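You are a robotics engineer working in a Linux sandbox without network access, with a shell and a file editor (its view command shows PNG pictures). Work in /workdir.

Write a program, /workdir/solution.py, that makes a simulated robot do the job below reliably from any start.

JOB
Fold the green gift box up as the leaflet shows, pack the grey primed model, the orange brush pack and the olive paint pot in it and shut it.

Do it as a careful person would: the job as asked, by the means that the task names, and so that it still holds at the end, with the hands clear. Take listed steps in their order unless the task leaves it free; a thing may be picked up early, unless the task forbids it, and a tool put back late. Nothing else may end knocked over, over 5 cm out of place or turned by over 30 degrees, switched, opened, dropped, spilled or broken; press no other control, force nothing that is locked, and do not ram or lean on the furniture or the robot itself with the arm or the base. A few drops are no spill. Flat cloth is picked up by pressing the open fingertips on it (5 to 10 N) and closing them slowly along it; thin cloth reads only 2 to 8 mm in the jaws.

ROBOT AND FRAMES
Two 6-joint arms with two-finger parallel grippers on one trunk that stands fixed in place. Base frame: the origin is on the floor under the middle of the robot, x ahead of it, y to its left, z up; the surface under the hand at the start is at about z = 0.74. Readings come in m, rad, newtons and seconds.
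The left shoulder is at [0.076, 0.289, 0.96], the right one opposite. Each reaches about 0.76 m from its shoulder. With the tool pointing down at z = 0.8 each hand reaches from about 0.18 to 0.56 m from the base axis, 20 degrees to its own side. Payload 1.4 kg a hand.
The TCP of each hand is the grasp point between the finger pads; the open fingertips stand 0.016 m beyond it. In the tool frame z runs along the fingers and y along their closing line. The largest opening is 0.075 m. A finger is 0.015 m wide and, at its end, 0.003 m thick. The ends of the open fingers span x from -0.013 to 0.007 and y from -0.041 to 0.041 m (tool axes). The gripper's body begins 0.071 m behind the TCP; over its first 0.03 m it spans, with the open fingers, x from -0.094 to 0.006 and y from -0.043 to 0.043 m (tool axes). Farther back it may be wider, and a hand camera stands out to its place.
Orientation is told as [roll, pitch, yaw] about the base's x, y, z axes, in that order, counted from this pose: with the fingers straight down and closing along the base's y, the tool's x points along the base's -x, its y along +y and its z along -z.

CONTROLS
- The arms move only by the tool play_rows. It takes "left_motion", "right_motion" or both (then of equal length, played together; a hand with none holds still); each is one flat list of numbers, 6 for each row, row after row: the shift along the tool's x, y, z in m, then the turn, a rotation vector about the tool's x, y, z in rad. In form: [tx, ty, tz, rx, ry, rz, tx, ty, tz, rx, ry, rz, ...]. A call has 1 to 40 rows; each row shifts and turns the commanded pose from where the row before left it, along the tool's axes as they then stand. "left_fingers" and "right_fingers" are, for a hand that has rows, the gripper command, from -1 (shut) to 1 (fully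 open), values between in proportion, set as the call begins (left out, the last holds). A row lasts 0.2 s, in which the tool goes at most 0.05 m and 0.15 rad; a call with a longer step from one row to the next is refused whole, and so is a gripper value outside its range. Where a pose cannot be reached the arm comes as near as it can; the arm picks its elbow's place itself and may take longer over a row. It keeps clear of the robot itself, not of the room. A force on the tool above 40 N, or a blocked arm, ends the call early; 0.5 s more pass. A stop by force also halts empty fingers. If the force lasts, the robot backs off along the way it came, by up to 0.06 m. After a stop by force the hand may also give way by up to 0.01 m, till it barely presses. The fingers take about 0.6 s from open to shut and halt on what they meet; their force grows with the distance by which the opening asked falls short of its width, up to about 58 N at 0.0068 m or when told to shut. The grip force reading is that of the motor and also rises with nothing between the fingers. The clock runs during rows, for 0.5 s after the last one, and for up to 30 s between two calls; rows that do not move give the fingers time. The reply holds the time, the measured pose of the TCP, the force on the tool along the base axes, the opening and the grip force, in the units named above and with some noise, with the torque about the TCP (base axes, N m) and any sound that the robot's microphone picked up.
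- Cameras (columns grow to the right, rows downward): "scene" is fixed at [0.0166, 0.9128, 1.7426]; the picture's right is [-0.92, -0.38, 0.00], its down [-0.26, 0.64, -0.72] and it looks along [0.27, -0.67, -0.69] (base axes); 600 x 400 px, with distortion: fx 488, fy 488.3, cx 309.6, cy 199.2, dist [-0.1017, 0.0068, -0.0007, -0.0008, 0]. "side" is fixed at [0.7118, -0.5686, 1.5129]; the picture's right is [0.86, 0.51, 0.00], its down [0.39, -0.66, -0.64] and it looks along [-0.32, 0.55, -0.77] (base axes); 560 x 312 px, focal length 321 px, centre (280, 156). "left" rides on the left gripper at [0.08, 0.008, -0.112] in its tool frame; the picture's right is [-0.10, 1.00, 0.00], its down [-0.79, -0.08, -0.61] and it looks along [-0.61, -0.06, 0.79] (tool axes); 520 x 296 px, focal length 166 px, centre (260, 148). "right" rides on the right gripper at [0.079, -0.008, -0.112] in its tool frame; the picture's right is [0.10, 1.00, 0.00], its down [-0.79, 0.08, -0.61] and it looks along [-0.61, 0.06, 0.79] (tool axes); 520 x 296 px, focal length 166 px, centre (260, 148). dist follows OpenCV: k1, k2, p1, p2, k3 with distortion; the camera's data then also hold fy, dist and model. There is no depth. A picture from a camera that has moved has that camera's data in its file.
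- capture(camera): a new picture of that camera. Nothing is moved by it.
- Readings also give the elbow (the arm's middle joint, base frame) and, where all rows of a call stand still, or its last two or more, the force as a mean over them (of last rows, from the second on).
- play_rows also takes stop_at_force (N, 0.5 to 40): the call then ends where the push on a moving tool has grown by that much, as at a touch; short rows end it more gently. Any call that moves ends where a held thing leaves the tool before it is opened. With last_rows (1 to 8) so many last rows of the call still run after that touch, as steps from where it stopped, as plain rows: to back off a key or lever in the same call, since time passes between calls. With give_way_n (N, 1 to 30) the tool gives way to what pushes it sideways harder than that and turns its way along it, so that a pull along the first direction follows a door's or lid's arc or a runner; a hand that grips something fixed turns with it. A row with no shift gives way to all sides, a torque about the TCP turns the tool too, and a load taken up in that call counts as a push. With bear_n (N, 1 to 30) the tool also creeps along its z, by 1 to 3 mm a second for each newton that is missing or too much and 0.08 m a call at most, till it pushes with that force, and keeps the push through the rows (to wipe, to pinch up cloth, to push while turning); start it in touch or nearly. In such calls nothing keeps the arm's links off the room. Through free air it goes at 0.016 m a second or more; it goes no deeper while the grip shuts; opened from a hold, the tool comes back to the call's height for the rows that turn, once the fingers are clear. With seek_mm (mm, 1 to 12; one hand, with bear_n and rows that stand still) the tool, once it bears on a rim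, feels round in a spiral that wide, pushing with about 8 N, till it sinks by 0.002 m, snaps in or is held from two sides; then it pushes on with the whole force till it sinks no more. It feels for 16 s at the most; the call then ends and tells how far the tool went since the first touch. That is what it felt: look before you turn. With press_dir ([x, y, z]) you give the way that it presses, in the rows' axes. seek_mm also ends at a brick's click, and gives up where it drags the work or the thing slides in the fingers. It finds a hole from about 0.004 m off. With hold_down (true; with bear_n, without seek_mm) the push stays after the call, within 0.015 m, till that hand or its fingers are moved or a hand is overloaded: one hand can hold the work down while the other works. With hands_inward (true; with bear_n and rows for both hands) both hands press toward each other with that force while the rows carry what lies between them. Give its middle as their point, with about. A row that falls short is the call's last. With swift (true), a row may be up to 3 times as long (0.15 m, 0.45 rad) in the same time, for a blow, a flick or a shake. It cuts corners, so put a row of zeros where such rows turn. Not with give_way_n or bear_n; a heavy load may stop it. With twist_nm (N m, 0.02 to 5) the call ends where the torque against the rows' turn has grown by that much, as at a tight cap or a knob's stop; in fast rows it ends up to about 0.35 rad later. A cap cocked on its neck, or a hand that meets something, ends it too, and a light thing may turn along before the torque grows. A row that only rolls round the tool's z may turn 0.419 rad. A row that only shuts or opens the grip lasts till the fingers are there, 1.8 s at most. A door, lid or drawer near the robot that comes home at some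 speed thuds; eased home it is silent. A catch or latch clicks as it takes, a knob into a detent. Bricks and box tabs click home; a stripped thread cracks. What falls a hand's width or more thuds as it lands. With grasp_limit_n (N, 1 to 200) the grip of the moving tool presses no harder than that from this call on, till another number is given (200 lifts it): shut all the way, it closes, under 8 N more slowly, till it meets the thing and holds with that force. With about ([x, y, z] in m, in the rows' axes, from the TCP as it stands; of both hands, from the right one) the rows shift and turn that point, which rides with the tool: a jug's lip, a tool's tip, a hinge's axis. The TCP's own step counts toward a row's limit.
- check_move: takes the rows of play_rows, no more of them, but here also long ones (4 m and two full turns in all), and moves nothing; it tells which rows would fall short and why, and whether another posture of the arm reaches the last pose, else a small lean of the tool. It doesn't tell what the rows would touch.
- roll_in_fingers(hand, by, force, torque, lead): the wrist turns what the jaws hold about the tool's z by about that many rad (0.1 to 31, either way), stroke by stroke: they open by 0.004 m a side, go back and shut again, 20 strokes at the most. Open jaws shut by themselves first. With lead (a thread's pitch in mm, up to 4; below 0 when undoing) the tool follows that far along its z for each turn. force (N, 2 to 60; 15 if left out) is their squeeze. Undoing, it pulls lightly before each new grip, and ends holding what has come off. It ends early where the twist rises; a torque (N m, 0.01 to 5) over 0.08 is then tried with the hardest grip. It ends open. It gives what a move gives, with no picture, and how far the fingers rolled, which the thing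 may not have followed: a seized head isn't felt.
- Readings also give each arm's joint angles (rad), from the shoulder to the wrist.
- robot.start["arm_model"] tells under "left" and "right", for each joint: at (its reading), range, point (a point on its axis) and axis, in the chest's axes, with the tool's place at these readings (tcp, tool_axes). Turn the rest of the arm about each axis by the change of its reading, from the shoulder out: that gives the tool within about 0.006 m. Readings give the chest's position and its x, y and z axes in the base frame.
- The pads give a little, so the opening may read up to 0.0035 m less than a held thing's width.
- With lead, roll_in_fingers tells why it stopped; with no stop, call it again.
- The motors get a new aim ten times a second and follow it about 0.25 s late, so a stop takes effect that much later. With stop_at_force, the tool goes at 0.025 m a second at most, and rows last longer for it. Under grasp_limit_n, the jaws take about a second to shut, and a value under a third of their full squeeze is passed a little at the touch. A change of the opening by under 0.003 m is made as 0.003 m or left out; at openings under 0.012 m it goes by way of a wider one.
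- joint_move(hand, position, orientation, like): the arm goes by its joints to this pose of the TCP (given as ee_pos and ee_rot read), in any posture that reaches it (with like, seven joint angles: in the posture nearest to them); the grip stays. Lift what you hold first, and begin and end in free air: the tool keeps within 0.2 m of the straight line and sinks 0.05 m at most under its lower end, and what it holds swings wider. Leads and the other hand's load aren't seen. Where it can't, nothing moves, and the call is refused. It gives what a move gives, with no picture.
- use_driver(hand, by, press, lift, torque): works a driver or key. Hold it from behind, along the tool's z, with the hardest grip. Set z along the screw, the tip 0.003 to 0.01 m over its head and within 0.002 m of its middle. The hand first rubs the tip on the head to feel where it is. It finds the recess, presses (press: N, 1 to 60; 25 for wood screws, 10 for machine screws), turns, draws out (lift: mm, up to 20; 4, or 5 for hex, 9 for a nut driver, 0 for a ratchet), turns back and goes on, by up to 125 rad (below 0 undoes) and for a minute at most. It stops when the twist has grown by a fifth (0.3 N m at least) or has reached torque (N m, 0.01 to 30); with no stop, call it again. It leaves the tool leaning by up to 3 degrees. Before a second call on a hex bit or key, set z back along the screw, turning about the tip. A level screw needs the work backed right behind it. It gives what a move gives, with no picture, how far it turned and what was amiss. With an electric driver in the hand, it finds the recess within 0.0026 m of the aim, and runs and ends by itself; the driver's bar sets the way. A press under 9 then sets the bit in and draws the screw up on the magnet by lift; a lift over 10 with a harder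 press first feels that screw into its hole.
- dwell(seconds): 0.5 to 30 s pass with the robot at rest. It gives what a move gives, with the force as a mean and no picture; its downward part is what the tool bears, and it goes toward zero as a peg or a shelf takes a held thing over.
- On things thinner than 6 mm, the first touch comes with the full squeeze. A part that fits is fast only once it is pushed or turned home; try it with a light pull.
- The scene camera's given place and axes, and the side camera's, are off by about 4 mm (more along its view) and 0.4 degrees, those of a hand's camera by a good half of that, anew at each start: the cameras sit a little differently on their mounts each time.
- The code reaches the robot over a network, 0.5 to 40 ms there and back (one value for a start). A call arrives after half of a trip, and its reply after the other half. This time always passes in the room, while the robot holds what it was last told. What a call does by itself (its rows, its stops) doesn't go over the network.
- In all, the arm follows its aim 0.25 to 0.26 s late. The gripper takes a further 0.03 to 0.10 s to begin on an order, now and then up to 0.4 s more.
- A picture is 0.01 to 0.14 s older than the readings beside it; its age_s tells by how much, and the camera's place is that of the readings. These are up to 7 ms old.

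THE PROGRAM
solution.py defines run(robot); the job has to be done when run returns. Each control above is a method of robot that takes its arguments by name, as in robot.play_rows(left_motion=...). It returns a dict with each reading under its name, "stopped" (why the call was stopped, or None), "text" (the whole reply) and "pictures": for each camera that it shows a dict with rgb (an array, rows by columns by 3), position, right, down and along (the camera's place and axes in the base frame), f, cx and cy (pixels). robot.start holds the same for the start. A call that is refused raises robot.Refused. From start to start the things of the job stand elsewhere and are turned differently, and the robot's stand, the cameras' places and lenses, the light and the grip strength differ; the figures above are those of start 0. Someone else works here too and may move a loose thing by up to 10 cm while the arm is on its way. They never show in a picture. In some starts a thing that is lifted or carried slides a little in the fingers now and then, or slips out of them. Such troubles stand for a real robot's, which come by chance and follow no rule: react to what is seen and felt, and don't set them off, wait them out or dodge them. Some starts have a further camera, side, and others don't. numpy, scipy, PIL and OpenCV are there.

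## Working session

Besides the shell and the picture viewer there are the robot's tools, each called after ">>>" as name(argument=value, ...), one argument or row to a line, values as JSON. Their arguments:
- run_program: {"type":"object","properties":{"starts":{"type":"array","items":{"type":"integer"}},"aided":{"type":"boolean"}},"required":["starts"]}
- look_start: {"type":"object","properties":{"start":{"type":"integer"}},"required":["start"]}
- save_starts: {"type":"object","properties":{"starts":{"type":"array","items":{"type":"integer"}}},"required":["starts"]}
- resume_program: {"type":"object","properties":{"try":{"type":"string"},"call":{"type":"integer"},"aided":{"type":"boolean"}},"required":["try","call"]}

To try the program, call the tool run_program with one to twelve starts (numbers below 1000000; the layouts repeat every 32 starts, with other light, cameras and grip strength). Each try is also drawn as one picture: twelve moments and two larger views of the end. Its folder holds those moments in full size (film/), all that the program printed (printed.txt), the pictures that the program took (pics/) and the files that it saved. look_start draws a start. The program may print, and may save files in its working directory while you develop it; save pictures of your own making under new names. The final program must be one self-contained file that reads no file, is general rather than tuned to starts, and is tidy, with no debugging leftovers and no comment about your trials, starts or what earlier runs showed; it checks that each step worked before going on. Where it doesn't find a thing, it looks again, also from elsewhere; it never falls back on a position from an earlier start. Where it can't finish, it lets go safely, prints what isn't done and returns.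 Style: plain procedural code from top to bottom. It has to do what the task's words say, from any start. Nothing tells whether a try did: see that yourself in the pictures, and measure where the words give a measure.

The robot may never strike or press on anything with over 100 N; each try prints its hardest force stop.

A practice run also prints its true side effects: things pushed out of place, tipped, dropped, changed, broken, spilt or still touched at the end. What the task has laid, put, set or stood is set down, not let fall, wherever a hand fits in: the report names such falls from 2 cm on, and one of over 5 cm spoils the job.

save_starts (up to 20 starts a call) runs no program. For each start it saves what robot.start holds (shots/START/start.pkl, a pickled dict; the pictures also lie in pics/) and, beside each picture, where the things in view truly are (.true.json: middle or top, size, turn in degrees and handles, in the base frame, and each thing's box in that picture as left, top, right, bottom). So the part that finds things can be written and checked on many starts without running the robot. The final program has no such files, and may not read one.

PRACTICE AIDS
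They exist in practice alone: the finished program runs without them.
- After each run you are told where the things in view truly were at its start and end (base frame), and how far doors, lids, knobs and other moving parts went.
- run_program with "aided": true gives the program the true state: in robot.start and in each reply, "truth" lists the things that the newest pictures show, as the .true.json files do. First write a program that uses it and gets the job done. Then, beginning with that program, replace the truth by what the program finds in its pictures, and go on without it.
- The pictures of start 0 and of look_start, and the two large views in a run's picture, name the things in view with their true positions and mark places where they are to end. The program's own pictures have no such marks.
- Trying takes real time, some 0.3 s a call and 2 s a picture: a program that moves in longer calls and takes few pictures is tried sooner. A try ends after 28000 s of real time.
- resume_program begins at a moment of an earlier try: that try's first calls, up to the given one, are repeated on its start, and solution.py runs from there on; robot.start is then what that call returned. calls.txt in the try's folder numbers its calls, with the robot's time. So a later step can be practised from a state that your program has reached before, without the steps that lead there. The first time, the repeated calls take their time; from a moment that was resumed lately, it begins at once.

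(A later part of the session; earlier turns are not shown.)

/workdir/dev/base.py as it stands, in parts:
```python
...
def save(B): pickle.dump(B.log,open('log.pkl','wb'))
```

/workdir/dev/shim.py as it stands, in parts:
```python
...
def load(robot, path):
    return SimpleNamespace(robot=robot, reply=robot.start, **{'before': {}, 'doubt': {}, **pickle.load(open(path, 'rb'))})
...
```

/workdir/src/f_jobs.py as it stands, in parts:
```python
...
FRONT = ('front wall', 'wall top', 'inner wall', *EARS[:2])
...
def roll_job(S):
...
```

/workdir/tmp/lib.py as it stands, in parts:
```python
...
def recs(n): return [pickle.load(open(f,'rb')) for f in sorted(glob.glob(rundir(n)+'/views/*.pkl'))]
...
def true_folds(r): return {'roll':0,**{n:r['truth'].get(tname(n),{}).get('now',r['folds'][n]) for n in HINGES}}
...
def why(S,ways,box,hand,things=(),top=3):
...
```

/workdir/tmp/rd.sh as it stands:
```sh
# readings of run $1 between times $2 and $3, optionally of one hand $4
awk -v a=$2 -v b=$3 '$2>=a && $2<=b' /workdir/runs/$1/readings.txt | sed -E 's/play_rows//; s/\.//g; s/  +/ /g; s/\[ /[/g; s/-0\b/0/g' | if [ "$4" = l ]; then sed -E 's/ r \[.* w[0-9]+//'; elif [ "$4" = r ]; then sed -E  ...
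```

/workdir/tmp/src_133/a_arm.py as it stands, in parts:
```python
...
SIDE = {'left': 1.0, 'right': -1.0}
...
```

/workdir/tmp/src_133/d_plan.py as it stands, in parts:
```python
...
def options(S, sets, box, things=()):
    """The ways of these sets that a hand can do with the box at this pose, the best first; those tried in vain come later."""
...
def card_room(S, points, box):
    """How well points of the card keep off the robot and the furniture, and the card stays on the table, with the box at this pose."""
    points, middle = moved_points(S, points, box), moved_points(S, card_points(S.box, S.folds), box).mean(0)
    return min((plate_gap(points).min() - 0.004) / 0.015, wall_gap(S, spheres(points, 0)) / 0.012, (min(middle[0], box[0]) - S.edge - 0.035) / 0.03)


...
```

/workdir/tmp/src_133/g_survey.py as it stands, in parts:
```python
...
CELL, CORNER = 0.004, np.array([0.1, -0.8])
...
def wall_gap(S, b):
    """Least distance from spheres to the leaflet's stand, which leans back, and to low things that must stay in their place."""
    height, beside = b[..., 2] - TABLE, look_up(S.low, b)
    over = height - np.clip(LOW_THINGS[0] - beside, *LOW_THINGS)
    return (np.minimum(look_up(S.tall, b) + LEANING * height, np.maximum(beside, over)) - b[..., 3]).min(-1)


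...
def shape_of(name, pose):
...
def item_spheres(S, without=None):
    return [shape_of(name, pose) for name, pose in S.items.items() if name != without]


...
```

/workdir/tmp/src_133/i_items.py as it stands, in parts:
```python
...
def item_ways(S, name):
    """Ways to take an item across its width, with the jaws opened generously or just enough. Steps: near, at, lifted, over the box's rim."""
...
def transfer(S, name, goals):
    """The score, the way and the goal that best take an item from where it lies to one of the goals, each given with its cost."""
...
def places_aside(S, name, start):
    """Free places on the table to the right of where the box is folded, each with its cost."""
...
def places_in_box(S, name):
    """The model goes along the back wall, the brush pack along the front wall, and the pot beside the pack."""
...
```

```bash
cd /workdir; cat src/d_plan.py src/g_survey.py; cat tmp/t1.py
```

```text
# ---------------------------------------------------------------- planning

GOOD = 0.8
LEANS = range(-36, 37, 12)


def step(out, up, tilt=0, push=(0, 0), finger=0, back=0, along=0, folds=None, across=1):
    """A pose of the hand in axes (out, along, up), with its jaws across the line 'along'.

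    out, up: the working point (mm); tilt: of the fingers toward out (degrees); push: out and up (N), and along;
    finger: the working point's place between the fingertips (mm outward); back: a retreat along the fingers (mm);
    folds: the creases that differ from the present ones at this step; across: 0 turns the jaws along the line."""
    return SimpleNamespace(point=np.array([out, 0, up]) / 1000, tilt=tilt, push=np.array([push[0], along, push[1]], float),
                           finger=finger / 1000, back=back / 1000, folds=folds or {}, across=across)


def polar(angle, radius, tilt=None, **more):
    """A step on a panel that stands at this angle to its parent, by default with the fingers in the panel's plane."""
    return step(radius * cos(angle), radius * sin(angle), angle - 90 if tilt is None else tilt, **more)


def make_ways(S, hands, places, steps, flip, lean, cost, opening, tilt=0.0, low_corner=False):
    """One way through the steps for each flip of the camera's side and lean about the jaws' line.

    places has an origin and axes for each step. With low_corner, the working point is the fingertip's lowest corner."""
    points, turns, tips, forces = [], [], [], []
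    corner = np.clip(np.sin(lean) * flip / 0.1, -1, 1) * 0.0075 * low_corner
    for (origin, axes), s in zip(places, steps):
        turns.append(axes @ turn(1, -np.radians(s.tilt + tilt)) @ turn(0, lean) @ turn(2, -flip * s.across * np.pi / 2) @ DOWNWARD)
        points.append(origin + apply(axes, s.point) - s.back * turns[-1][..., 2])
        tips.append(TIP + np.c_[-corner, flip * s.finger, 0 * corner])
        forces.append(apply(axes, s.push) + 0 * points[-1])
    states = [{**S.folds, **s.folds} for s in steps]
    return SimpleNamespace(hands=hands, box=S.box, poses=[np.stack(a, 1) for a in (points, turns, tips, forces)], opening=opening,
                           cost=cost + 0 * lean, room=np.ones(len(lean)), states=states,
                           card=np.concatenate([card_points(S.box, folds, 'outline') for folds in states]))


def keep_off_card(S, ways, part, touched=(), opening=0.0, margin=0.0005, states=None):
    """Marks down the ways in which, at these steps, the fingers meet a panel other than the touched ones or the palm meets any."""
    for k in part:
        point, R, tip = [a[:, k] for a in ways.poses[:3]]
        tcp, R = np.float32(point - apply(R, tip)), np.float32(R)
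        for folds in states or [ways.states[k]]:
            fine, coarse = card_points(S.box, folds, 'fine', touched), standing(card_points(S.box, folds))
            fine = np.float32(standing(fine[gap(spheres(fine, 0)[:, None], spheres(np.unique(point.round(2), axis=0), 0)) < 0.1]))
            fingers = finger_gap((fine - tcp[:, None]) @ R, opening).min(-1, initial=1)
            palm = palm_gap((np.float32(coarse) - tcp[:, None]) @ R).min(-1, initial=1)
            ways.room = np.minimum(ways.room, (np.minimum(fingers, palm - 0.004) - margin) / 0.003)
    return ways


def crease_ways(S, name, steps, shifts=(0,), leans=LEANS, opening=0.04, hands=SIDE, own=False, flips=(1, -1), best_lean=0):
    """Ways through steps at a panel's crease, shifted along it (mm); the first shift and best_lean are preferred."""
    shift, flip, lean = grid(np.array(shifts) / 1000, flips, np.radians(leans))
    places = [crease_frame(S.box, {**S.folds, **s.folds}, name, own) for s in steps]
    places = [(origin + shift[:, None] * axes[:, 1], axes) for origin, axes in places]
    cost = 0.4 * np.abs(np.abs(lean) - np.radians(best_lean)) + 2 * np.abs(shift - shift[0])
    return make_ways(S, hands, places, steps, flip, lean, cost, opening, low_corner=PANELS[name].parent == 'floor' and not own)


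def hold_ways(S, spots, push, lines=(0, 45, 90, 135), states=None, hands=SIDE, leans=(0, -18, 18, -36, 36)):
    """Ways to pin the card to the table with shut fingers at one of the spots (mm), pushing as given in the box's axes."""
    k, line, flip, lean = grid(np.arange(len(spots)), np.radians(lines), (1, -1), np.radians(leans))
    place = carried(np.c_[spots, np.zeros(len(spots))] / 1000, S.box)[k], turn(2, S.box[2] + line)
    steps = [step(0, 60), step(0, 11), step(0, 3, push=(0, -4)), step(0, 3)]
    ways = make_ways(S, hands, [place] * 4, steps, flip, lean, 0.3 * np.abs(lean), 0.0, low_corner=True)
    ways.poses[3][:, 3] = turn(2, S.box[2]) @ push
    ways.spot = np.array(spots)[k]
    return keep_off_card(S, keep_off_card(S, ways, [0], margin=0.002), [3], margin=0.004, states=states)


def moved(poses, old, new):
    """Poses that ride along as the box goes from old to new; new may have one pose for each step."""
    (A, a), (B, b) = lying(old), lying(new)
    M = B @ A.T
    return [apply(M, poses[0] - a) + b, M @ poses[1], poses[2], apply(M, poses[3])]


def rate(S, hand, poses, opening, room=1.0, things=()):
    """How well the arm can do each row of poses (GOOD is with ease, 0 not at all), and its spheres as it truly stands and as commanded."""
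    points, R, tips, forces = poses
    true = backward(hand, points - apply(R, tips), R)
    backing = np.where((forces[..., 2] < -2.5) & (points[..., 2] < TABLE + 0.07), points[..., 0] - S.edge, 1).min(-1)
    score = np.minimum(np.minimum(room, backing / 0.025), joint_room(true).min(-1) / 0.15 + 0.5)
    k = np.flatnonzero(score > 0)
    joints = np.stack(aim(S, hand, *[a[k] for a in poses]), 1)
    lag = length(np.diff(forward(hand, joints)[0], axis=1)).max((1, 2))
    score[k] = np.min([score[k], joint_room(joints).min((1, 2)) / 0.15, (0.108 - lag) / 0.02], 0)
    joints[:, 0] = true[k]
    shapes, k = balls(hand, joints[score[k] > 0], opening), k[score[k] > 0]
    bulk = shapes[:, 0, :, FINGER_BALLS:]
    over = (bulk[..., 2] - bulk[..., 3]).min((1, 2)) - TABLE
    clear = np.minimum(wall_gap(S, shapes[:, 0]), gap(shapes[:, 0], np.concatenate([NOTHING, *things]))).min(1)
    score[k] = np.min([score[k], (body_gap(hand, shapes).min((1, 2)) - 0.005) / 0.02, (over - 0.008) / 0.012, clear / 0.01], 0)
    return np.minimum(score, GOOD), dict(zip(k, shapes))


def options(S, sets, box, things=()):
    """The ways of these sets that a hand can do with the box at this pose, the best first; those tried in vain come later."""
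    found = []
    for ways in sets:
        poses = moved(ways.poses, ways.box, box)
        for hand in ways.hands:
            score, shapes = rate(S, hand, poses, ways.opening, ways.room, things)
            found += [SimpleNamespace(hand=hand, index=k, box=box, poses=[a[k] for a in poses], opening=ways.opening, shape=shapes[k],
                                      score=score[k], cost=ways.cost[k] / 2 + 0.12 * S.tried.count((hand, k)), at=None, extra=np.zeros(6))
                      for k in np.flatnonzero(score > 0)]
    return sorted(found, key=lambda way: way.cost - way.score)


def moved_points(S, points, box):
    M, origin = lying(S.box)
    return carried(np.atleast_2d(points - origin) @ M, box).reshape(np.shape(points))


def card_room(S, points, box):
    """How well points of the card keep off the robot and the furniture, and the card stays on the table, with the box at this pose."""
    points, middle = moved_points(S, points, box), moved_points(S, card_points(S.box, S.folds), box).mean(0)
    return min((plate_gap(points).min() - 0.004) / 0.015, wall_gap(S, spheres(points, 0)) / 0.012, (min(middle[0], box[0]) - S.edge - 0.035) / 0.03)


def job(work, aid=(), meet=(slice(None), [3]), in_line=(0, 1.0), then=()):
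    """Sets of ways for the working hand and for the aiding hand, and the jobs that must follow with the box in the same place.

    meet: the steps of each at which the hands must keep apart; in_line: an axis of the box, and how far apart along it the hands may push."""
    return SimpleNamespace(work=work, aid=aid, meet=meet, in_line=in_line, then=then)


def choose(S, task, box, things=()):
    """The score and the best way, or pair of ways, for a job with the box at this pose."""
    limit = min([card_room(S, task.work[0].card, box)] + [choose(S, later, box, things)[0] for later in task.then])
    workers = options(S, task.work, box, things) if limit > 0 else []
    if not workers or not task.aid:
        return (min(limit, workers[0].score), workers[:1]) if workers else (0, [])
    helpers, best, top = options(S, task.aid, box, things), (0, []), -0.5
    axis = turn(2, box[2])[:, task.in_line[0]]
    for way in workers[:40]:
        near = [h for h in helpers if h.hand != way.hand and min(way.score, h.score) - way.cost - h.cost > top
                and abs((h.poses[0][-1] - way.poses[0][2]) @ axis) <= task.in_line[1]][:100]
        if near:
            apart = gap(np.array([h.shape[:, task.meet[1]].reshape(-1, 4) for h in near]), way.shape[:, task.meet[0]])
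            for helper, space in zip(near, (apart - 0.008) / 0.022):
                score = min(way.score, helper.score, space)
                if score > 0 and score - way.cost - helper.cost > top:
                    top, best = score - way.cost - helper.cost, (min(score, limit), [way, helper])
    return best


# ---------------------------------------------------------------- the table and what stands on it

CELL, CORNER = 0.004, np.array([0.1, -0.8])
CELLS = np.stack(np.meshgrid(np.arange(0.1, 0.9, CELL), np.arange(-0.8, 0.8, CELL), TABLE, indexing='ij'), -1)[:, :, 0]
LEANING, LOW_THINGS = 0.3, (0.028, 0.06)


def look_up(chart, points):
    return chart[tuple(np.clip((points[..., k] - CORNER[k]) / CELL + 0.5, 0, chart.shape[k] - 1).astype(int) for k in (0, 1))]


def wall_gap(S, b):
    """Least distance from spheres to the leaflet's stand, which leans back, and to low things that must stay in their place."""
    height, beside = b[..., 2] - TABLE, look_up(S.low, b)
    over = height - np.clip(LOW_THINGS[0] - beside, *LOW_THINGS)
    return (np.minimum(look_up(S.tall, b) + LEANING * height, np.maximum(beside, over)) - b[..., 3]).min(-1)


def distance_to(mask):
    return (ndimage.distance_transform_edt(~mask) - ndimage.distance_transform_edt(mask)) * CELL if mask.any() else np.ones(mask.shape)


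def map_table(S, views):
    """Finds the table's near edge and what stands at its back; gives the cells at which something other than bare table or card is seen."""
    bare, seen = np.zeros((2,) + CELLS.shape[:2])
    for view in views:
        uv = pixels(view, CELLS)
        (red, green, blue), clear = np.moveaxis(sample(view.rgb, uv), -1, 0) + 1, sample(view.clear, uv) > 0.9
        white = (green > 125) & (np.abs(red - blue) < 0.045 * green) & (np.abs(2 * green - red - blue) < 0.08 * green)
        plain = ndimage.binary_closing(clear & (white | (sample(view.green, uv) > 0.1) & (green > 70)), iterations=2)
        parts = ndimage.label(ndimage.binary_opening(plain, iterations=2))[0]
        bare += np.isin(parts, parts[(CELLS[..., 0] < 0.52) & (parts > 0)])
        seen += clear
    near = (np.abs(CELLS[0, :, 1]) < 0.5) & bare.any(0)
    S.edge = np.percentile(CELLS[(bare > 0).argmax(0), 0, 0][near], 50)
    taken = ndimage.binary_opening((bare < 0.3 * seen) | (seen == 0) & (CELLS[..., 0] > 0.55), iterations=2) & (CELLS[..., 0] > S.edge + 0.03)
    parts = ndimage.label(taken)[0]
    tall = taken & np.isin(parts, parts[-1])
    S.tall = distance_to(tall)
    return taken & ~tall


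def make_item(size, rims, colour, top, band=None):
    """size: of its body (m); rims: the heights at which its outline shows on the near and on the far side; band: that of a dark line round it.

    colour is higher on the item than beside it; top tells whether a pixel can be of the item's top."""
    half = np.array(size) / 2
    if size[0] == size[1]:
        outward = turn(2, np.arange(20) * np.pi / 10)[..., 0]
        rim = outward * half[0]
    else:
        sides = [(x, s, 0, s) for x in np.linspace(-0.85, 0.85, 8) for s in (1, -1)] + [(s, y, s, 0) for y in (-0.6, -0.2, 0.2, 0.6) for s in (1, -1)]
        rim, outward = np.c_[np.array(sides)[:, :2] * half[:2], np.zeros(24)], np.c_[np.array(sides)[:, 2:], np.zeros(24)]
    return SimpleNamespace(size=size, rim=rim, outward=outward, rims=rims, colour=colour, top=top, band=band)


ITEMS = {'model': make_item((0.1, 0.05, 0.033), (0.003, 0.019), lambda r, g, b: -np.log(g) - 2 * (np.abs(r - g) + np.abs(g - b)) / g,
                            lambda r, g, b: (np.abs(r - g) + np.abs(g - b) < 0.1 * g + 4) & (g > 55) & (g < 185)),
         'brush pack': make_item((0.1, 0.03, 0.02), (0, 0.02), lambda r, g, b: np.clip(1.5 * (r - g) / r - 0.1, 0, 0.3),
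                                 lambda r, g, b: r > 1.04 * b),
         'paint pot': make_item((0.032, 0.032, 0.033), (0.033, 0.033),
                                lambda r, g, b: np.log(g) + 2.5 * np.clip((r - b) / g, 0, 0.1) - 2 * np.maximum(np.abs(r - g) / g - 0.05, 0),
                                lambda r, g, b: (np.abs(r - g) < 0.08 * g) & (g > 110) & (g - b < 0.16 * g), 0.0245)}
BARREL = 0.034


def outline_contrast(views, images, item, poses, reach, surplus=0.0):
    """For each pose, how much the item's colour falls off across the outline that the item would have there.

    surplus weighs the part of that fall which is more than enough."""
    points, outward, total, weight = np.float32(carried(item.rim, poses)), np.float32(item.outward @ inverse(lying(poses)[0])), 0, len(item.rim) / 3
    for view, image in zip(views, images):
        facing = ((view.position - points) * outward).sum(-1) / length(view.position - points)
        p = points + UP * np.where(facing > 0, *item.rims)[..., None]
        (inner, a), (outer, b) = [np.moveaxis(sample(image, pixels(view, p + d * outward)), -1, 0) for d in (-reach, reach)]
        fall = np.clip(inner - outer, -0.1, 0.2) + surplus * np.clip(inner - outer - 0.2, 0, 1)
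        total, weight = total + (fall * (a * b > 0.99)).sum(-1), weight + (a * b > 0.99).sum(-1)
        if item.band and reach < 0.0052:
            rings = [pixels(view, points + (item.band + d) * UP) for d in (0.007, 0, -0.006)]
            (above, a), (line, _), (below, b) = [np.moveaxis(sample(image, uv), -1, 0) for uv in rings]
            shown = 2 * (a * b > 0.99) * (facing > 0.3)
            total, weight = total + (np.clip(np.minimum(above, below) - line, -0.1, 0.2) * shown).sum(-1), weight + shown.sum(-1)
    return total / weight / 0.2


def odd_share(views, item, pose):
    """How much of what is seen of an item's top at this pose has the wrong colour."""
    points = carried(np.r_[0.3 * item.rim, 0.7 * item.rim] + item.rims[1] * UP, pose)
    odd = np.concatenate([~item.top(*sample(view.rgb, uv).T)[sample(view.clear, uv) > 0.99] for view in views for uv in [pixels(view, points)]])
    return odd.sum() / max(len(odd), 1)


def find_item(S, views, name, middle, spans):
    """The pose within spans (m) of the pose middle at which an item's outline shows best, and how well (0 to 1).

    The model's barrel points along its x."""
    item, found, pose = ITEMS[name], [], np.array(middle, float)
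    images = [np.dstack([item.colour(*cv2.split(view.rgb + 10)), view.clear]) for view in views]
    turning, spacing = item.size[0] > item.size[1], 0.01 if len(views) > 2 else 0.006
    xs, ys = [m + np.arange(-span, span + 1e-6, spacing) for m, span in zip(middle, spans)]
    poses = np.stack(grid(xs, ys, np.arange(0, np.pi * turning + 0.01, 27 * spacing)), 1)
    free = gap(spheres(lying(poses)[1] + 0.01 * UP, 0.006)[:, None], np.concatenate([NOTHING, *item_spheres(S, name), *packed_spheres(S)])) > 0
    poses = poses[free & (look_up(S.tall, poses) > 0.01) & (poses[:, 0] > S.edge)]
    if not len(poses):
        return pose, 0
    coarse = outline_contrast(views, images, item, poses, 0.9 * spacing)
    for _ in range(6):
        for size, reach in ((0.003, 0.005), (0.0015, 0.003), (0.0005, 0.0025)):
            steps = size * np.arange(-3, 4)
            near = pose + np.stack(grid(steps, steps, 20 * steps if turning else [0]), 1)
            fine = outline_contrast(views, images, item, near, reach, 0.2)
            pose = np.average(near[fine > fine.max() - 0.02], 0) if size < 0.001 else near[fine.argmax()]
        found.append((outline_contrast(views, images, item, pose[None], reach)[0] - 0.5 * odd_share(views, item, pose), *pose))
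        pose = poses[coarse.argmax()]
        coarse[length(poses[:, :2] - pose[:2]) < 0.02] = -1
    quality, *pose = max(found)
    if name == 'model':
        sign, y, x = np.meshgrid((1, -1), np.arange(-12, 12.1), np.arange(60, 80, 2.0), indexing='ij')
        points = carried(np.stack([sign * x, y, 0 * x + 26], -1).reshape(-1, 3) / 1000, pose)
        colour, clear = np.moveaxis([sample(image, pixels(view, points)).reshape(2, 25, -1, 2) for view, image in zip(views, images)], -1, 0)
        ridge = np.clip(colour[:, :, 4:-4] - np.maximum(colour[:, :, :-8], colour[:, :, 8:]), -0.02, 0.1) * (clear[:, :, 4:-4] > 0.99)
        ends = ridge.mean(-1).max(-1).sum(0)
        pose[2] = wrap(pose[2] + np.pi * (ends[1] > ends[0] + 0.03 * np.cos(pose[2] - middle[2]) * (len(views) == 1)))
    return np.array(pose), quality


def shape_of(name, pose):
    long, wide, high = ITEMS[name].size
    if name == 'model':
        hull = [(x, y, 8, 14) for x in (-37, -12, 12, 37) for y in (-12, 12)]
        body = np.array(hull + [(-10, 0, 21, 13), (50, 0, 26, 5), (66, 0, 26, 5), (81, 0, 26, 5)]) / 1000
    else:
        body = spheres([(x, 0, high - wide / 2) for x in np.linspace(wide - long, long - wide, 5) / 2], 0.56 * wide)
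    return np.c_[carried(body[:, :3], pose), body[:, 3]]


def item_spheres(S, without=None):
    return [shape_of(name, pose) for name, pose in S.items.items() if name != without]


def packed_spheres(S):
    return [shape_of(name, from_box(S, local)) for name, local in S.packed.items()]


def from_box(S, local):
    return np.r_[carried([np.r_[local[:2], 0]], S.box)[0, :2], S.box[2] + local[2]]
exec(open('/workdir/tmp/lib.py').read())
import time
S=SimpleNamespace(**pickle.load(open(f'/workdir/runs/129_start115/end.pkl','rb'))); name='paint pot'; S.tried=[]
print(S.items,S.box,S.packed,S.edge,{k:round(v) for k,v in S.folds.items()})
for dx in (0,-0.03,-0.06):
  for dy in (0,-0.04,-0.08):
    o=[]
    for dw in (0,-0.3,-0.6):
        there = SimpleNamespace(**{**vars(S), 'box': usual_place(S, 2)+[dx,dy,dw]}); t=time.time()
        o.append('%.2f (%.1f)'%(transfer(there,name,places_in_box(there,name))[0], path_room(S,box_path(S,there.box))))
    print(dx,dy,o,round(time.time()-t,1))
```

```bash
cd /workdir; cat tmp/lib.py; cat > tmp/t2.py <<'E'
exec(open('/workdir/tmp/lib.py').read())
S=SimpleNamespace(**pickle.load(open(f'/workdir/runs/133_start179/end.pkl','rb'))); name='model'; S.tried=[]
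print(S.items,S.box,S.packed,S.edge)
for p in ([0.417,-0.443,-1.514],[0.431,-0.451,-1.643],[0.427,-0.451,-1.584],[0.42,-0.4,-1.57]):
    S.items[name]=np.array(p)
    print(p, 'box',round(transfer(S,name,places_in_box(S,name))[0],2), 'aside',round(transfer(S,name,places_aside(S,name,S.items[name]))[0],2), 'wall', wall_gap(S,shape_of(name,S.items[name])).round(3))
    things=[b-[0,0,0,0.004] for b in item_spheres(S,name)]
    print([len(options(S,[w],w.box,things)) for w in item_ways(S,name)], [len(options(S,[w],w.box,[])) for w in item_ways(S,name)])
im=np.dstack([(S.low<0)*255,(S.tall<0)*255,0*S.low]).astype(np.uint8)
for n,p in S.items.items():
    for x,y,z,r in shape_of(n,p): cv2.circle(im,(int((y+0.8)/CELL),int((x-0.1)/CELL)),int(r/CELL),(255,255,255),1)
cv2.line(im,(0,int((S.edge-0.1)/CELL)),(400,int((S.edge-0.1)/CELL)),(0,0,255))
cv2.imwrite('tmp/a.png',cv2.resize(im[::-1,::-1],None,fx=1.5,fy=1.5))
E
export OMP_NUM_THREADS=1 OPENBLAS_NUM_THREADS=1; python3 tmp/t2.py
```

```text
import glob,pickle,sys,time,os
exec('\n\n'.join(open(f).read() for f in sorted(glob.glob('/workdir/src/*.py'))))
np.set_printoptions(precision=3,suppress=True,linewidth=200)
from PIL import Image
def rundir(n): return sorted(glob.glob(f'/workdir/runs/{n:03d}*' if isinstance(n,int) else f'/workdir/runs/{n}*'))[0]
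def recs(n): return [pickle.load(open(f,'rb')) for f in sorted(glob.glob(rundir(n)+'/views/*.pkl'))]
def state_of(r):
    S=SimpleNamespace(before=r.get('before',{}),doubt={},white=dict(r['white']),offset=dict(r['offset']),mount=dict(r['mount']),given_mount=r['given'],box=r['box'],folds=dict(r['folds']),creased=set(r['creased']),command=r['command'],reply=r['reply'],items={},packed={})
    return S
def view_of(S,r):
    S.command=r['command']; S.robot=SimpleNamespace(capture=lambda camera:r['shot']); return take_view(S,r['hand'])
def sheet(ims,cols,name='/workdir/tmp/a.png',scale=1):
    h,w=ims[0].shape[:2]; o=np.zeros((h*((len(ims)-1)//cols+1),w*cols,3),np.uint8)
    for k,im in enumerate(ims):
        im=np.clip(im,0,255); o[k//cols*h:k//cols*h+h,k%cols*w:k%cols*w+w]=im if im.ndim==3 else im[...,None]
    if scale!=1: o=cv2.resize(o,None,fx=scale,fy=scale,interpolation=cv2.INTER_AREA if scale<1 else cv2.INTER_CUBIC)
    Image.fromarray(o).save(name)
def true_box(r):
    t=r['truth']['box']; return np.r_[t['centre'][:2],np.radians(t['yaw'])]
def draw(view,box,folds,reach=3):
    im=np.clip(view.rgb,0,255).astype(np.uint8).copy(); im=cv2.resize(im,None,fx=2,fy=2,interpolation=cv2.INTER_CUBIC)
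    e=expected_edges(view,frames(box,folds)); o=edge_offsets(view,e,reach)
    for uv,d in zip(e.uv,o): cv2.circle(im,tuple(np.int32((uv*2+0.5)*16)),16,(255,0,0) if np.isnan(d) else (255,255,0) if abs(d)>1 else (0,0,255),-1,shift=4)
    return im
def surveyed(n):
    R=recs(n)[:12]; S=state_of(R[0]); S.white={}
    V=[view_of(S,r) for r in R]
    box=search_box(V[:2]+V[3::5],S.folds,np.array([0.47,0.17,0]),(0.2,0.3,np.pi),0.025)
    seen=[s for s in (sight_blank(S,v,box) for v in V) if s]
    for s in seen: s.box=box
    calibrate(S,[seen])
    for v in V: place_camera(S,v)
    S.truth=R[-1]['truth']
    return S,V
TN={'model':'grey primed model','brush pack':'orange brush pack','paint pot':'olive paint pot'}
def gauge(S,tb,t):
    """true item -> calibrated frame via the box"""
    a=S.box[2]-tb[2]; return np.r_[S.box[:2]+turn(2,a)[:2,:2]@(np.array(t['centre'][:2])-tb[:2]),np.radians(t['yaw'])+a]
def item_error(S,tb,truth,n,pose):
    t=gauge(S,tb,truth[TN[n]]); t[2]-=np.pi/2*(n=='model'); d=(pose[:2]-t[:2])@turn(2,t[2] if n!='paint pot' else 0)[:2,:2]*1e3
    a=np.degrees(wrap(pose[2]-t[2])); return d.round().astype(int),round(a if n=='model' else (a+90)%180-90) if n!='paint pot' else 0
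import json
EDGE={**{s:0.2 for s in (11,16)},**{s:0.235 for s in (2,6,7,9,14,21,22,23,24,26,28,30,31)},**{s:0.285 for s in (0,1,4,5,10,12,13,27,29)},**{s:0.34 for s in (3,8,15,17,18,19,20,25)}}
def layout(s):
    T={}
    for f in glob.glob(f'/workdir/shots/{s}/pics/*.true.json'):
        d=json.load(open(f)); T.update({t['name']:t for t in (d if isinstance(d,list) else d['things'])})
    st=pickle.load(open(f'/workdir/shots/{s}/start.pkl','rb')); S=begin(SimpleNamespace(start=st)); S.edge=EDGE[s]; S.tall=np.ones_like(S.low)
    P=lambda t:np.r_[t['centre'][:2],np.radians(t['yaw'])]
    S.box=P(T['green gift box'])
    for n,t in TN.items():
        p=P(T[t])
        if n=='model': p[2]-=np.pi/2; p[:2]-=0.016*np.array([np.cos(p[2]),np.sin(p[2])])
        S.items[n]=p
    S.T=T
    return S
SHORT={'near side':'NS','far side':'FS','near front ear':'NF','far front ear':'FF','near back ear':'NB','far back ear':'FB','front wall':'FW','wall top':'WT','inner wall':'IW','back wall':'BW','lid':'LID','near wing':'NW','far wing':'FWi','flap':'FL'}
def tname(n): return n.replace('near','left').replace('far','right').replace('wing','lid wing').replace('flap','lid flap')
def true_folds(r): return {'roll':0,**{n:r['truth'].get(tname(n),{}).get('now',r['folds'][n]) for n in HINGES}}
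def looks(n):
    """groups of consecutive views taken with the same guess"""
    R=recs(n); G=[]
    for r in R:
        if G and np.array_equal(G[-1][-1]['box'],r['box']) and G[-1][-1]['folds']==r['folds'] and r['shot']['pictures'][r['hand']]['position'][2]>0.97 and G[-1][-1]['shot']['pictures'][G[-1][-1]['hand']]['position'][2]>0.97: G[-1].append(r)
        else: G.append([r])
    return [g for g in G if len(g) in (2,4,6) and g[0]['hand']!=g[-1]['hand']]
def errs(S,fit,r):
    T=true_folds(r); return ' '.join(f"{SHORT[n]}{fit.folds[n]-T[n]:+.0f}" for n in HINGES if n in S.creased and abs(fit.folds[n]-T[n])>3)
def state(n,name,t=None):
    S=SimpleNamespace(**pickle.load(open(rundir(n)+f'/{name}.pkl','rb'))); S.reply=recs(n)[-1]['reply']; return S
def at(n,t): return min(recs(n),key=lambda r:abs(r['reply']['time']-t))
def item_marks(im,v,name,p,k=2):
    it=ITEMS[name]; P=carried(it.rim,p); o=it.outward@lying(p)[0].T; P=P+UP*np.where(((v.position-P)*o).sum(-1)>0,*it.rims)[:,None]
    for uv in pixels(v,P): cv2.circle(im,tuple(np.int32((uv+.5)*k)),2,(255,0,255),-1)
    return im
def why(S,ways,box,hand,things=(),top=3):
    points,R,tips,forces=poses=moved(ways.poses,ways.box,box)
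    true=backward(hand, points - apply(R, tips), R); joints=np.stack(aim(S,hand,*poses),1)
    lag=length(np.diff(forward(hand,joints)[0],axis=1))[:,0]; jr=joint_room(joints).min(1)/0.15
    joints[:,0]=true; sh=balls(hand,joints,ways.opening); bulk=sh[:,0,:,FINGER_BALLS:]
    T={'joint':jr,'lag':(0.108-lag)/0.02,'body':(body_gap(hand,sh).min(1)-0.005)/0.02,'over':((bulk[...,2]-bulk[...,3]).min(-1)-TABLE-0.008)/0.012,'wall':wall_gap(S,sh[:,0])/0.01,'things':gap(sh[:,0],np.concatenate([NOTHING,*things]))/0.01,'room':ways.room[:,None]+0*jr,
       'backing':np.where((forces[..., 2] < -2.5) & (points[..., 2] < TABLE + 0.07), points[..., 0] - S.edge, 1)/0.025}
    tot=np.min([v.min(1) for v in T.values()],0)
    for k in np.argsort(-tot)[:top]: print(' ',hand,k,f'{tot[k]:.2f}',{n:(round(float(v[k].min()),2),int(v[k].argmin())) for n,v in T.items() if v[k].min()<0.8})
{'brush pack': array([ 0.482, -0.261,  0.029]), 'paint pot': array([ 0.443, -0.339,  0.   ])} [ 0.456  0.057 -0.212] {} 0.3800000000000002
[0.417, -0.443, -1.514] box 0.8 aside 0.8 wall 0.018
[31, 36] [31, 37]
[0.431, -0.451, -1.643] box 0 aside 0 wall 0.006
[0, 0] [0, 0]
[0.427, -0.451, -1.584] box 0 aside 0 wall 0.01
[0, 0] [0, 0]
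[0.42, -0.4, -1.57] box 0.8 aside 0.8 wall 0.018
[60, 66] [60, 66]
```

View /workdir/tmp/a.png

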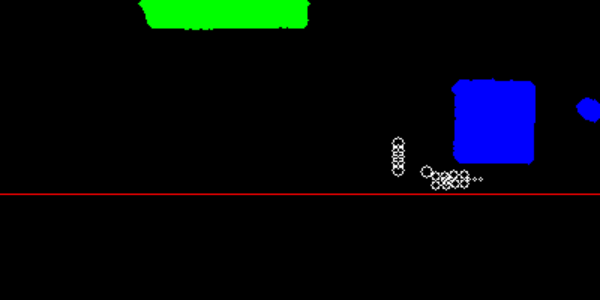

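```bash
cd /workdir; python3 - <<'E'
from PIL import Image
import glob
fs=sorted(glob.glob('runs/133_start179/film/*')); print(fs)
im=Image.open(fs[-4]); print(im.size); im.save('tmp/b.png')
E
cat runs/133_start179/printed.txt | tail -5
```

```text
['runs/133_start179/film/00_0s.png', 'runs/133_start179/film/01_60s.png', 'runs/133_start179/film/02_96s.png', 'runs/133_start179/film/03_158s.png', 'runs/133_start179/film/04_265s.png', 'runs/133_start179/film/05_415s.png', 'runs/133_start179/film/06_576s.png', 'runs/133_start179/film/07_808s.png', 'runs/133_start179/film/08_1007s.png', 'runs/133_start179/film/09_1243s.png', 'runs/133_start179/film/10_1466s.png', 'runs/133_start179/film/11_1746s.png']
(640, 400)
gave up pack_items the model was not found box 0.456 0.057 -12 off [-1.7 -8.6 -1.2] NB=87 FB=88 FW=91 BW=20 LID=-2 NW=93 FWi=91 FL=61 wt90
```

```bash
cd /workdir; cat > tmp/t2.py <<'E'
exec(open('/workdir/tmp/lib.py').read())
S=SimpleNamespace(**pickle.load(open(f'/workdir/runs/133_start179/end.pkl','rb'))); name='model'; S.tried=[]
S.items[name]=np.array([0.431,-0.451,-1.643])
for w in item_ways(S,name): why(S,w,w.box,'right',top=2)
low=S.low.copy()
for d in (0.005,0.01,0.02):
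    S.low=low+d; print(d,round(transfer(S,name,places_in_box(S,name))[0],2))
S=SimpleNamespace(**pickle.load(open(f'/workdir/runs/133_start179/stage2.pkl','rb'))); S.tried=[]
S.items[name]=np.array([0.567,-0.113,-1.401])
for p,c in places_aside(S,name,S.items[name]): print(p,round(c,2),round(transfer(S,name,[(p,0)])[0],2))
E
export OMP_NUM_THREADS=1 OPENBLAS_NUM_THREADS=1; python3 tmp/t2.py; python3 - <<'E'
import json,glob
for f in glob.glob('/workdir/shots/19/pics/*.true.json')[:1]:
    d=json.load(open(f))
    for t in (d if isinstance(d,list) else d['things']):
        if 'gift' not in t['name']: print({k:v for k,v in t.items() if k!='box'})
E
```

```text
  right 64 -0.80 {'over': (-0.43, 1), 'wall': (-0.8, 1)}
  right 69 -0.91 {'over': (0.78, 1), 'wall': (-0.91, 1)}
  right 2 -0.40 {'wall': (-0.4, 1)}
  right 4 -0.40 {'wall': (-0.4, 1)}
0.005 0.1
0.01 0.6
0.02 0.8
[ 0.58  -0.32  -2.618] 0.28 0.8
[ 0.56 -0.34  0.  ] 0.28 0.74
[ 0.42  -0.44  -1.571] 0.29 0.8
[ 0.42  -0.46  -1.571] 0.3 0.8
[ 0.58 -0.34  0.  ] 0.3 0.77
[ 0.54 -0.34  0.  ] 0.3 0.8
[ 0.58  -0.3   -2.094] 0.31 0.8
[ 0.54  -0.34  -2.618] 0.31 0.8
[ 0.42  -0.42  -1.571] 0.31 0.8
[ 0.56  -0.3   -2.094] 0.41 0.8
[ 0.56  -0.34  -3.142] 0.48 0.8
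[ 0.46 -0.16  0.  ] 0.57 0.8
[ 0.52  -0.16  -3.142] 0.64 0.8
[ 0.52  -0.16  -0.524] 0.68 0.8
[ 0.58  -0.18  -1.571] 0.72 0.8
[ 0.56  -0.16  -0.524] 0.76 0.8
[ 0.46  -0.14  -1.047] 0.79 0.8
[ 0.5  -0.12  0.  ] 0.82 0.8
[ 0.5   -0.14  -2.094] 0.84 0.8
[ 0.52  -0.14   2.618] 0.88 0.8
[ 0.48  -0.12   0.524] 0.91 0.8
[ 0.46  -0.1   -1.571] 0.94 0.8
[ 0.52 -0.1   0.  ] 0.96 0.8
[ 0.44  -0.16   1.571] 0.98 0.8
{'name': 'grey primed model', 'centre': [0.653, -0.089, 0.757], 'size': [0.05, 0.134, 0.033], 'yaw': 10.0, 'tilt': 0, 'foot_top_z': [0.74, 0.773]}
{'name': 'orange brush pack', 'centre': [0.493, -0.15, 0.75], 'size': [0.1, 0.03, 0.02], 'yaw': -174.0, 'tilt': 0, 'foot_top_z': [0.74, 0.76]}
{'name': 'olive paint pot', 'centre': [0.44, -0.091, 0.756], 'size': [0.032, 0.032, 0.033], 'yaw': 146.0, 'tilt': 0, 'foot_top_z': [0.74, 0.773]}
```

```bash
cd /workdir; cut -c1-230 runs/133_start167/log.txt | grep -v '>>' | sed -n '1,4p;/## 5/,$p' | head -70; cat src/f_jobs.py | sed -n '/^def front_job/,/^def back_job/p'
```

```text
0s ## 0 get_ready call 0 real 0
39s   take_bearings 9 box 0.362 0.150 0 off [-17.6 -13.8  -3. ] wt0 {'l': [-2.8, -1.3, 1.1, 1.1, 0.2, 3.0], 'r': [-3.4, -1.3, 3.9, 6.6, 2.3, -1.8]}
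39s   survey edge 0.164 {'model': [0.363, -0.09, 0.836], 'brush pack': [0.223, -0.066, 2.433], 'paint pot': [0.471, -0.107, 0.0]}
39s ## 1 clear_table call 26 real 98
728s ## 5 fold_front call 325 real 829
728s raise_front
728s   best_place 0.40 [ 0.4    0.04  -0.087]
728s move_box [ 0.4    0.04  -0.087]
728s   best_place 0.40 [ 0.4    0.04  -0.087]
728s move_box [ 0.4    0.04  -0.087]
728s   best_place 0.40 [ 0.4    0.04  -0.087]
728s move_box [ 0.4    0.04  -0.087]
761s   prepare r10:0.80 l37:0.09
766s   glance 128/173 [ 1.2 -2.1 -0.2]
827s   look box 0.397 0.046 -2 off [-19.4 -11.8  -2.5] NS=91 FS=80 NF=90 FF=81 NB=86 FB=87 FW=52 WT=4 IW=5 wt4
827s straighten far side
833s   prepare l2:0.80
849s   look box 0.391 0.047 -1 off [-19.9 -10.7  -2.4] NS=91 FS=87 NF=89 FF=86 NB=86 FB=87 FW=50 WT=3 IW=6 wt4
849s ## 6 lock_front call 362 real 998
849s lock
849s roll_in
849s   best_place 0.14 [ 0.4    0.04  -0.087]
849s   prepare r27:0.80 l88:0.14
884s   glance 122/134 [ 1.1 -2.2 -0.1]
932s push_down -4 25
936s   prepare l0:0.80
958s   look box 0.395 0.144 -5 off [-15.3 -11.3  -2.8] NS=91 FS=86 NF=79 FF=77 NB=88 FB=87 FW=99(14) WT=-2(2) IW=85(2) wt2
958s lock
958s roll_in
958s   best_place 0.14 [ 0.4    0.04  -0.087]
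958s move_box [ 0.4    0.04  -0.087]
994s   glance 80/124 [ 0.6 -0.3 -0.3]
998s !! Miss the fingers missed the card ['move_box:1686', 'drag:1673', 'hold_wall:1928', 'grip_card:1735']
998s let_go
1016s   look box 0.396 0.145 -5 off [-14.1 -10.   -2.6] NS=90 FS=87 NF=80(77) FF=78 NB=86 FB=87 FW=15 WT=-27(2) IW=33(2) wt2
1016s lock
1016s roll_in
1016s   best_place 0.14 [ 0.4    0.04  -0.087]
1016s move_box [ 0.4    0.04  -0.087]
1054s   glance 124/137 [-1.5 -1.   0. ]
1072s   look box 0.400 0.039 -4 off [-19.5 -12.8  -2.4] NS=90 FS=87 NF=80(77) FF=79 NB=86 FB=87 FW=17(14) WT=-27(2) IW=29(2) wt2
1072s   best_place 0.14 [ 0.4    0.04  -0.087]
1072s   prepare r26:0.80 l88:0.14
1106s   glance 123/136 [ 1.5 -0.9 -0.1]
1156s push_down -4 25
1160s   prepare l1:0.80
1182s   look box 0.400 0.037 -5 off [-20.8 -13.   -3.2] NS=91 FS=88 NF=80(77) FF=69 NB=86 FB=87 FW=16(12) WT=-27(3) IW=28(3) wt3
1182s lock
1182s roll_in
1182s   best_place 0.23 [ 0.37  -0.02   0.033]
1182s   prepare r27:0.80 l88:0.14
1217s   glance 119/130 [ 1.6 -1.3 -0. ]
1266s push_down -4 25
1270s   prepare l2:0.80
1291s   look box 0.394 0.035 -7 off [-20.6 -12.3  -2.6] NS=91 FS=86 NF=79(76) FF=63 NB=86 FB=87 FW=16(12) WT=-26(3) IW=27(3) wt3
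1291s lock
1291s roll_in
1291s   best_place 0.14 [ 0.4    0.04  -0.087]
1325s   prepare r26:0.80 l88:0.14
1329s   glance 113/124 [ 1.2 -1.5 -0.1]
1379s push_down -4 25
1383s   prepare l3:0.80
1404s   look box 0.389 0.032 -8 off [-21.1 -12.1  -2.3] NS=91 FS=87 NF=79(76) FF=64 NB=86 FB=87 FW=15(12) WT=-25(3) IW=27(3) wt3
1404s lock
1404s roll_in
1404s   best_place 0.23 [ 0.37  -0.02   0.033]
1404s move_box [ 0.37  -0.02   0.033]
1438s   glance 116/129 [-1.3  0.1 -0.3]
1454s   look box 0.373 -0.016 3 off [-23.5 -12.3  -2.4] NS=91 FS=87 NF=80(76) FF=64 NB=86 FB=87 FW=15(12) WT=-23(3) IW=25(3) wt3
1454s   best_place 0.23 [ 0.37  -0.02   0.033]
def front_job(S):
    def link(wall, inner, *push, roll=0):
        folds = {'front wall': wall, 'wall top': inner - wall, 'roll': roll}
        return step(49 * cos(wall) + 25 * cos(inner), 49 * sin(wall) + 25 * sin(inner), inner - 90, push or (0, 0), folds=folds)
    steps = [step(125, 69, -46, finger=28), step(115, 13, -46, finger=28), step(80, 13, -46, finger=28), step(78, 13, -46),
             link(25, 55, 0, 3), link(50, 70, -4, 3), link(75, 80, -5, 1), link(90, 88, -5, 0), link(80, 85), link(58, 78), link(58, 78)]
    steps[-1].back = 0.06
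    work = crease_ways(S, 'front wall', steps, [-50], opening=0.05)
    steps = [step(4, 82, -3), polar(88, 33, -3), step(0, 76, -3), step(1, 47, -2, (0, -5)), step(1, 33, -2, (0, -9), along=4),
             step(1, 33, -2, (0, -9), along=5), polar(90, 33, 2), step(0, 82)]
    aid = keep_off_card(S, crease_ways(S, 'near side', steps, (-22, -30, -14, 0), range(-36, 37, 6), 0.02), [1], ['near side'], 0.035, -0.002)
    return job([work], [aid], (slice(2, 9), slice(2, 6)))


def upright_job(S, name, angle):
    steps = [polar(90, 28, back=50), polar(90, 28), polar(angle, 28, folds={name: angle})]
    return job([keep_off_card(S, crease_ways(S, name, steps, (0, -20, 20)), [1], [name], 0.04)])


def rolled(S):
    """The angle between the front wall and the inner wall; it is seen far better than either of their two creases."""
    return S.folds['wall top'] + S.folds['inner wall']


def front_stands(S):
    return S.folds['front wall'] > 72


def roll_job(S):
    def upon(angle, radius, normal, toward):
        c, s = cos(angle), sin(angle)
        return step(-radius * s + 1.4 * c, 49 + radius * c + 1.4 * s, 0, (toward * s - normal * c, -normal * s - toward * c), -29)
    wall = np.clip(S.folds['front wall'], 30, 55)
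    if rolled(S) < 60:
        opening, out, up = 0.055, 101 * cos(wall) + 20, 101 * sin(wall) - 12
        steps = [step(out, 119, finger=-29), step(out, up, finger=-29), step(40, 71, 0, (-1, 0), -29), upon(0, 36, 3, 0), upon(25, 32, 5, 1.5),
                 upon(45, 24, 7, 3), upon(65, 18, 10, 3), upon(85, 17, 13, 2), upon(100, 17, 17, 0), step(-16, 43, 0, (2, -24), -29),
                 step(-16, 24, 0, (3, -8), -29)]
    else:
        opening = 0.033
        steps = [step(out, up, tilt, push, 18) for out, up, tilt, *push in (
            (100, 62, -62, 0, 0), (55, 25, -62, 0, 0), (28, 26, -62, 0, 0), (14, 29, -62, -3, 0), (3, 32, -55, -5, 0), (3, 35, -40, -5, 0),
            (3, 38, -25, -4, -2), (3, 38, -12, -3, -4), (3, 34, 0, -2, -6), (3, 27, 0, -1, -8), (3, 20, 0, 0, -8))]
    steps += [step(-3, 17, 0, (0, -4)), step(-3, 13, 0, (0, -14)), step(1, 22, -10, (0, 4)), step(-3, 32, 0, (0, 3)), step(-3, 13, 0, (0, -22)),
              step(-3, 13), step(-3, 75)]
    work = crease_ways(S, 'front wall', steps, (0, -12, 12), range(-24, 25, 12), opening)
    aid = hold_ways(S, [(x, y) for x in (0, -20, 20) for y in (13, 28, 43)], (0, -2, -18))
    return job([keep_off_card(S, work, [12], FRONT, 0.03)], [aid], in_line=(0, 0.021))


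def push_job(S, out, most):
    steps = [step(out, up, 0, (0, -force), across=0) for up, force in ((85, 0), (61, 0), (51, most / 2), (51, most), (51, 0))]
    return job([crease_ways(S, 'front wall', steps, (0, -15, 15), [0], 0.0)])


def wall_grip(S, steps, shifts=(0, -25, 25)):
    return keep_off_card(S, crease_ways(S, 'front wall', steps, shifts, range(-30, 31, 15), 0.045), [1], FRONT, 0.045)


def back_job(S):
```

```bash
cd /workdir; sh tmp/rd.sh 133_start167 849 945 | cut -c1-150; grep '>>' runs/133_start167/log.txt | awk '$3>840 && $3<960' | cut -c1-200; cat > tmp/t2.py <<'E'
exec(open('/workdir/tmp/lib.py').read())
S=SimpleNamespace(**pickle.load(open(f'/workdir/runs/133_start167/stage6.pkl','rb'))); S.tried=[]
print(S.items,S.box,S.edge)
t=roll_job(S)
for h in SIDE: why(S,t.aid[0],S.box,h,item_spheres(S))
print(card_room(S,t.work[0].card,S.box))
for r in recs('133_start167'):
    if 840<r['reply']['time']<960: print(round(r['reply']['time']),r['truth']['box']['centre'],round(r['truth']['box']['time']),{k:round(v) for k,v in true_folds(r).items() if k in FRONT})
E
python3 tmp/t2.py
```

```text
361 8493 l [337 240 958] F[0 0 0] w00 r [340 16 974] F[-1 0 0] w00 
363 8841 l [410 103 820] F[0 1 1] w00 r [340 17 974] F[-1 0 1] w00 
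365 8851 l [410 105 770] F[-2 0 1] w00 r [340 17 974] F[-2 0 0] w00 
366 8858 l [410 104 769] F[0 0 1] w00 r [340 17 974] F[-2 0 0] w00 
367 8886 l [405 107 757] F[0 2 18] w00 r [340 17 974] F[-1 0 0] w00 
368 8915 l [405 107 757] F[0 2 19] w00 r [428 -109 886] F[1 1 0] w554 
369 8933 l [405 107 757] F[-1 1 19] w00 r [430 -60 846] F[2 0 2] w553 
370 8980 l [405 107 757] F[0 3 20] w00 r [413 -49 764] F[-4 -5 2] w553 
371 9085 dwell l [405 107 757] F[0 3 19] w00 r [413 -49 763] F[-1 -2 1] w553 
372 9103 l [405 106 757] F[0 3 19] w00 r [414 -49 759] F[3 1 10] w551 
373 9118 l [405 107 757] F[0 2 20] w00 r [414 -46 763] F[-2 -3 1] w553 
374 9165 l [405 107 757] F[-1 2 20] w00 r [423 -5 769] F[1 -4 -1] w00 
375 9180 l [405 107 757] F[0 3 19] w00 r [423 -7 771] F[0 -4 1] w127 
376 9198 l [405 107 757] F[-2 2 19] w00 r [423 4 800] F[2 -1 -1] w127 
377 9221 l [405 107 757] F[-1 2 20] w00 r [425 12 806] F[2 -1 -1] w00 
378 9256 l [405 107 757] F[0 2 18] w00 r [422 8 779] F[0 -2 23] w00 
379 9278 l [405 107 757] F[0 2 19] w00 r [423 8 787] F[-4 -4 2] w00 
380 9291 l [405 107 757] F[-1 2 19] w00 r [424 -2 786] F[0 -5 3] w196 
381 9304 l [405 107 757] F[0 3 18] w00 r [422 -1 838] F[-3 -3 -1] w199 
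382 9325 l [409 94 816] F[0 0 -2] w00 r [422 -1 838] F[1 1 0] w200 
383 9365 l [408 94 816] F[0 0 -1] w00 r [268 -421 997] F[0 0 0] w200 
384 9426 l [405 -28 841] F[-2 1 -1] w00 r [268 -421 997] F[0 0 2] w200 
385 9435 l [406 -28 819] F[-4 5 1] w00 r [268 -421 997] F[1 0 0] w200 
386 9442 l [405 -30 819] F[0 0 0] w00 r [268 -421 997] F[0 0 0] w200 
{'model': array([ 0.371, -0.283,  0.511]), 'brush pack': array([ 0.247, -0.282,  2.092]), 'paint pot': array([ 0.509, -0.262,  0.   ])} [ 0.391  0.047 -0.024] 0.16400000000000006
  left 0 1.00 {}
  left 1 1.00 {}
  left 2 1.00 {}
  right 11 1.00 {}
  right 140 1.00 {}
  right 171 1.00 {}
6.404807339023807Traceback (most recent call last):
  File "/workdir/tmp/t2.py", line 8, in <module>
    if 840<r['reply']['time']<960: print(round(r['reply']['time']),r['truth']['box']['centre'],round(r['truth']['box']['time']),{k:round(v) for k,v in true_folds(r).items() if k in FRONT})
                                                                                               ~~~~~^^^^^^^^^^^^^^^^^^^^^^^^^^^
TypeError: type NoneType doesn't define __round__ method
```

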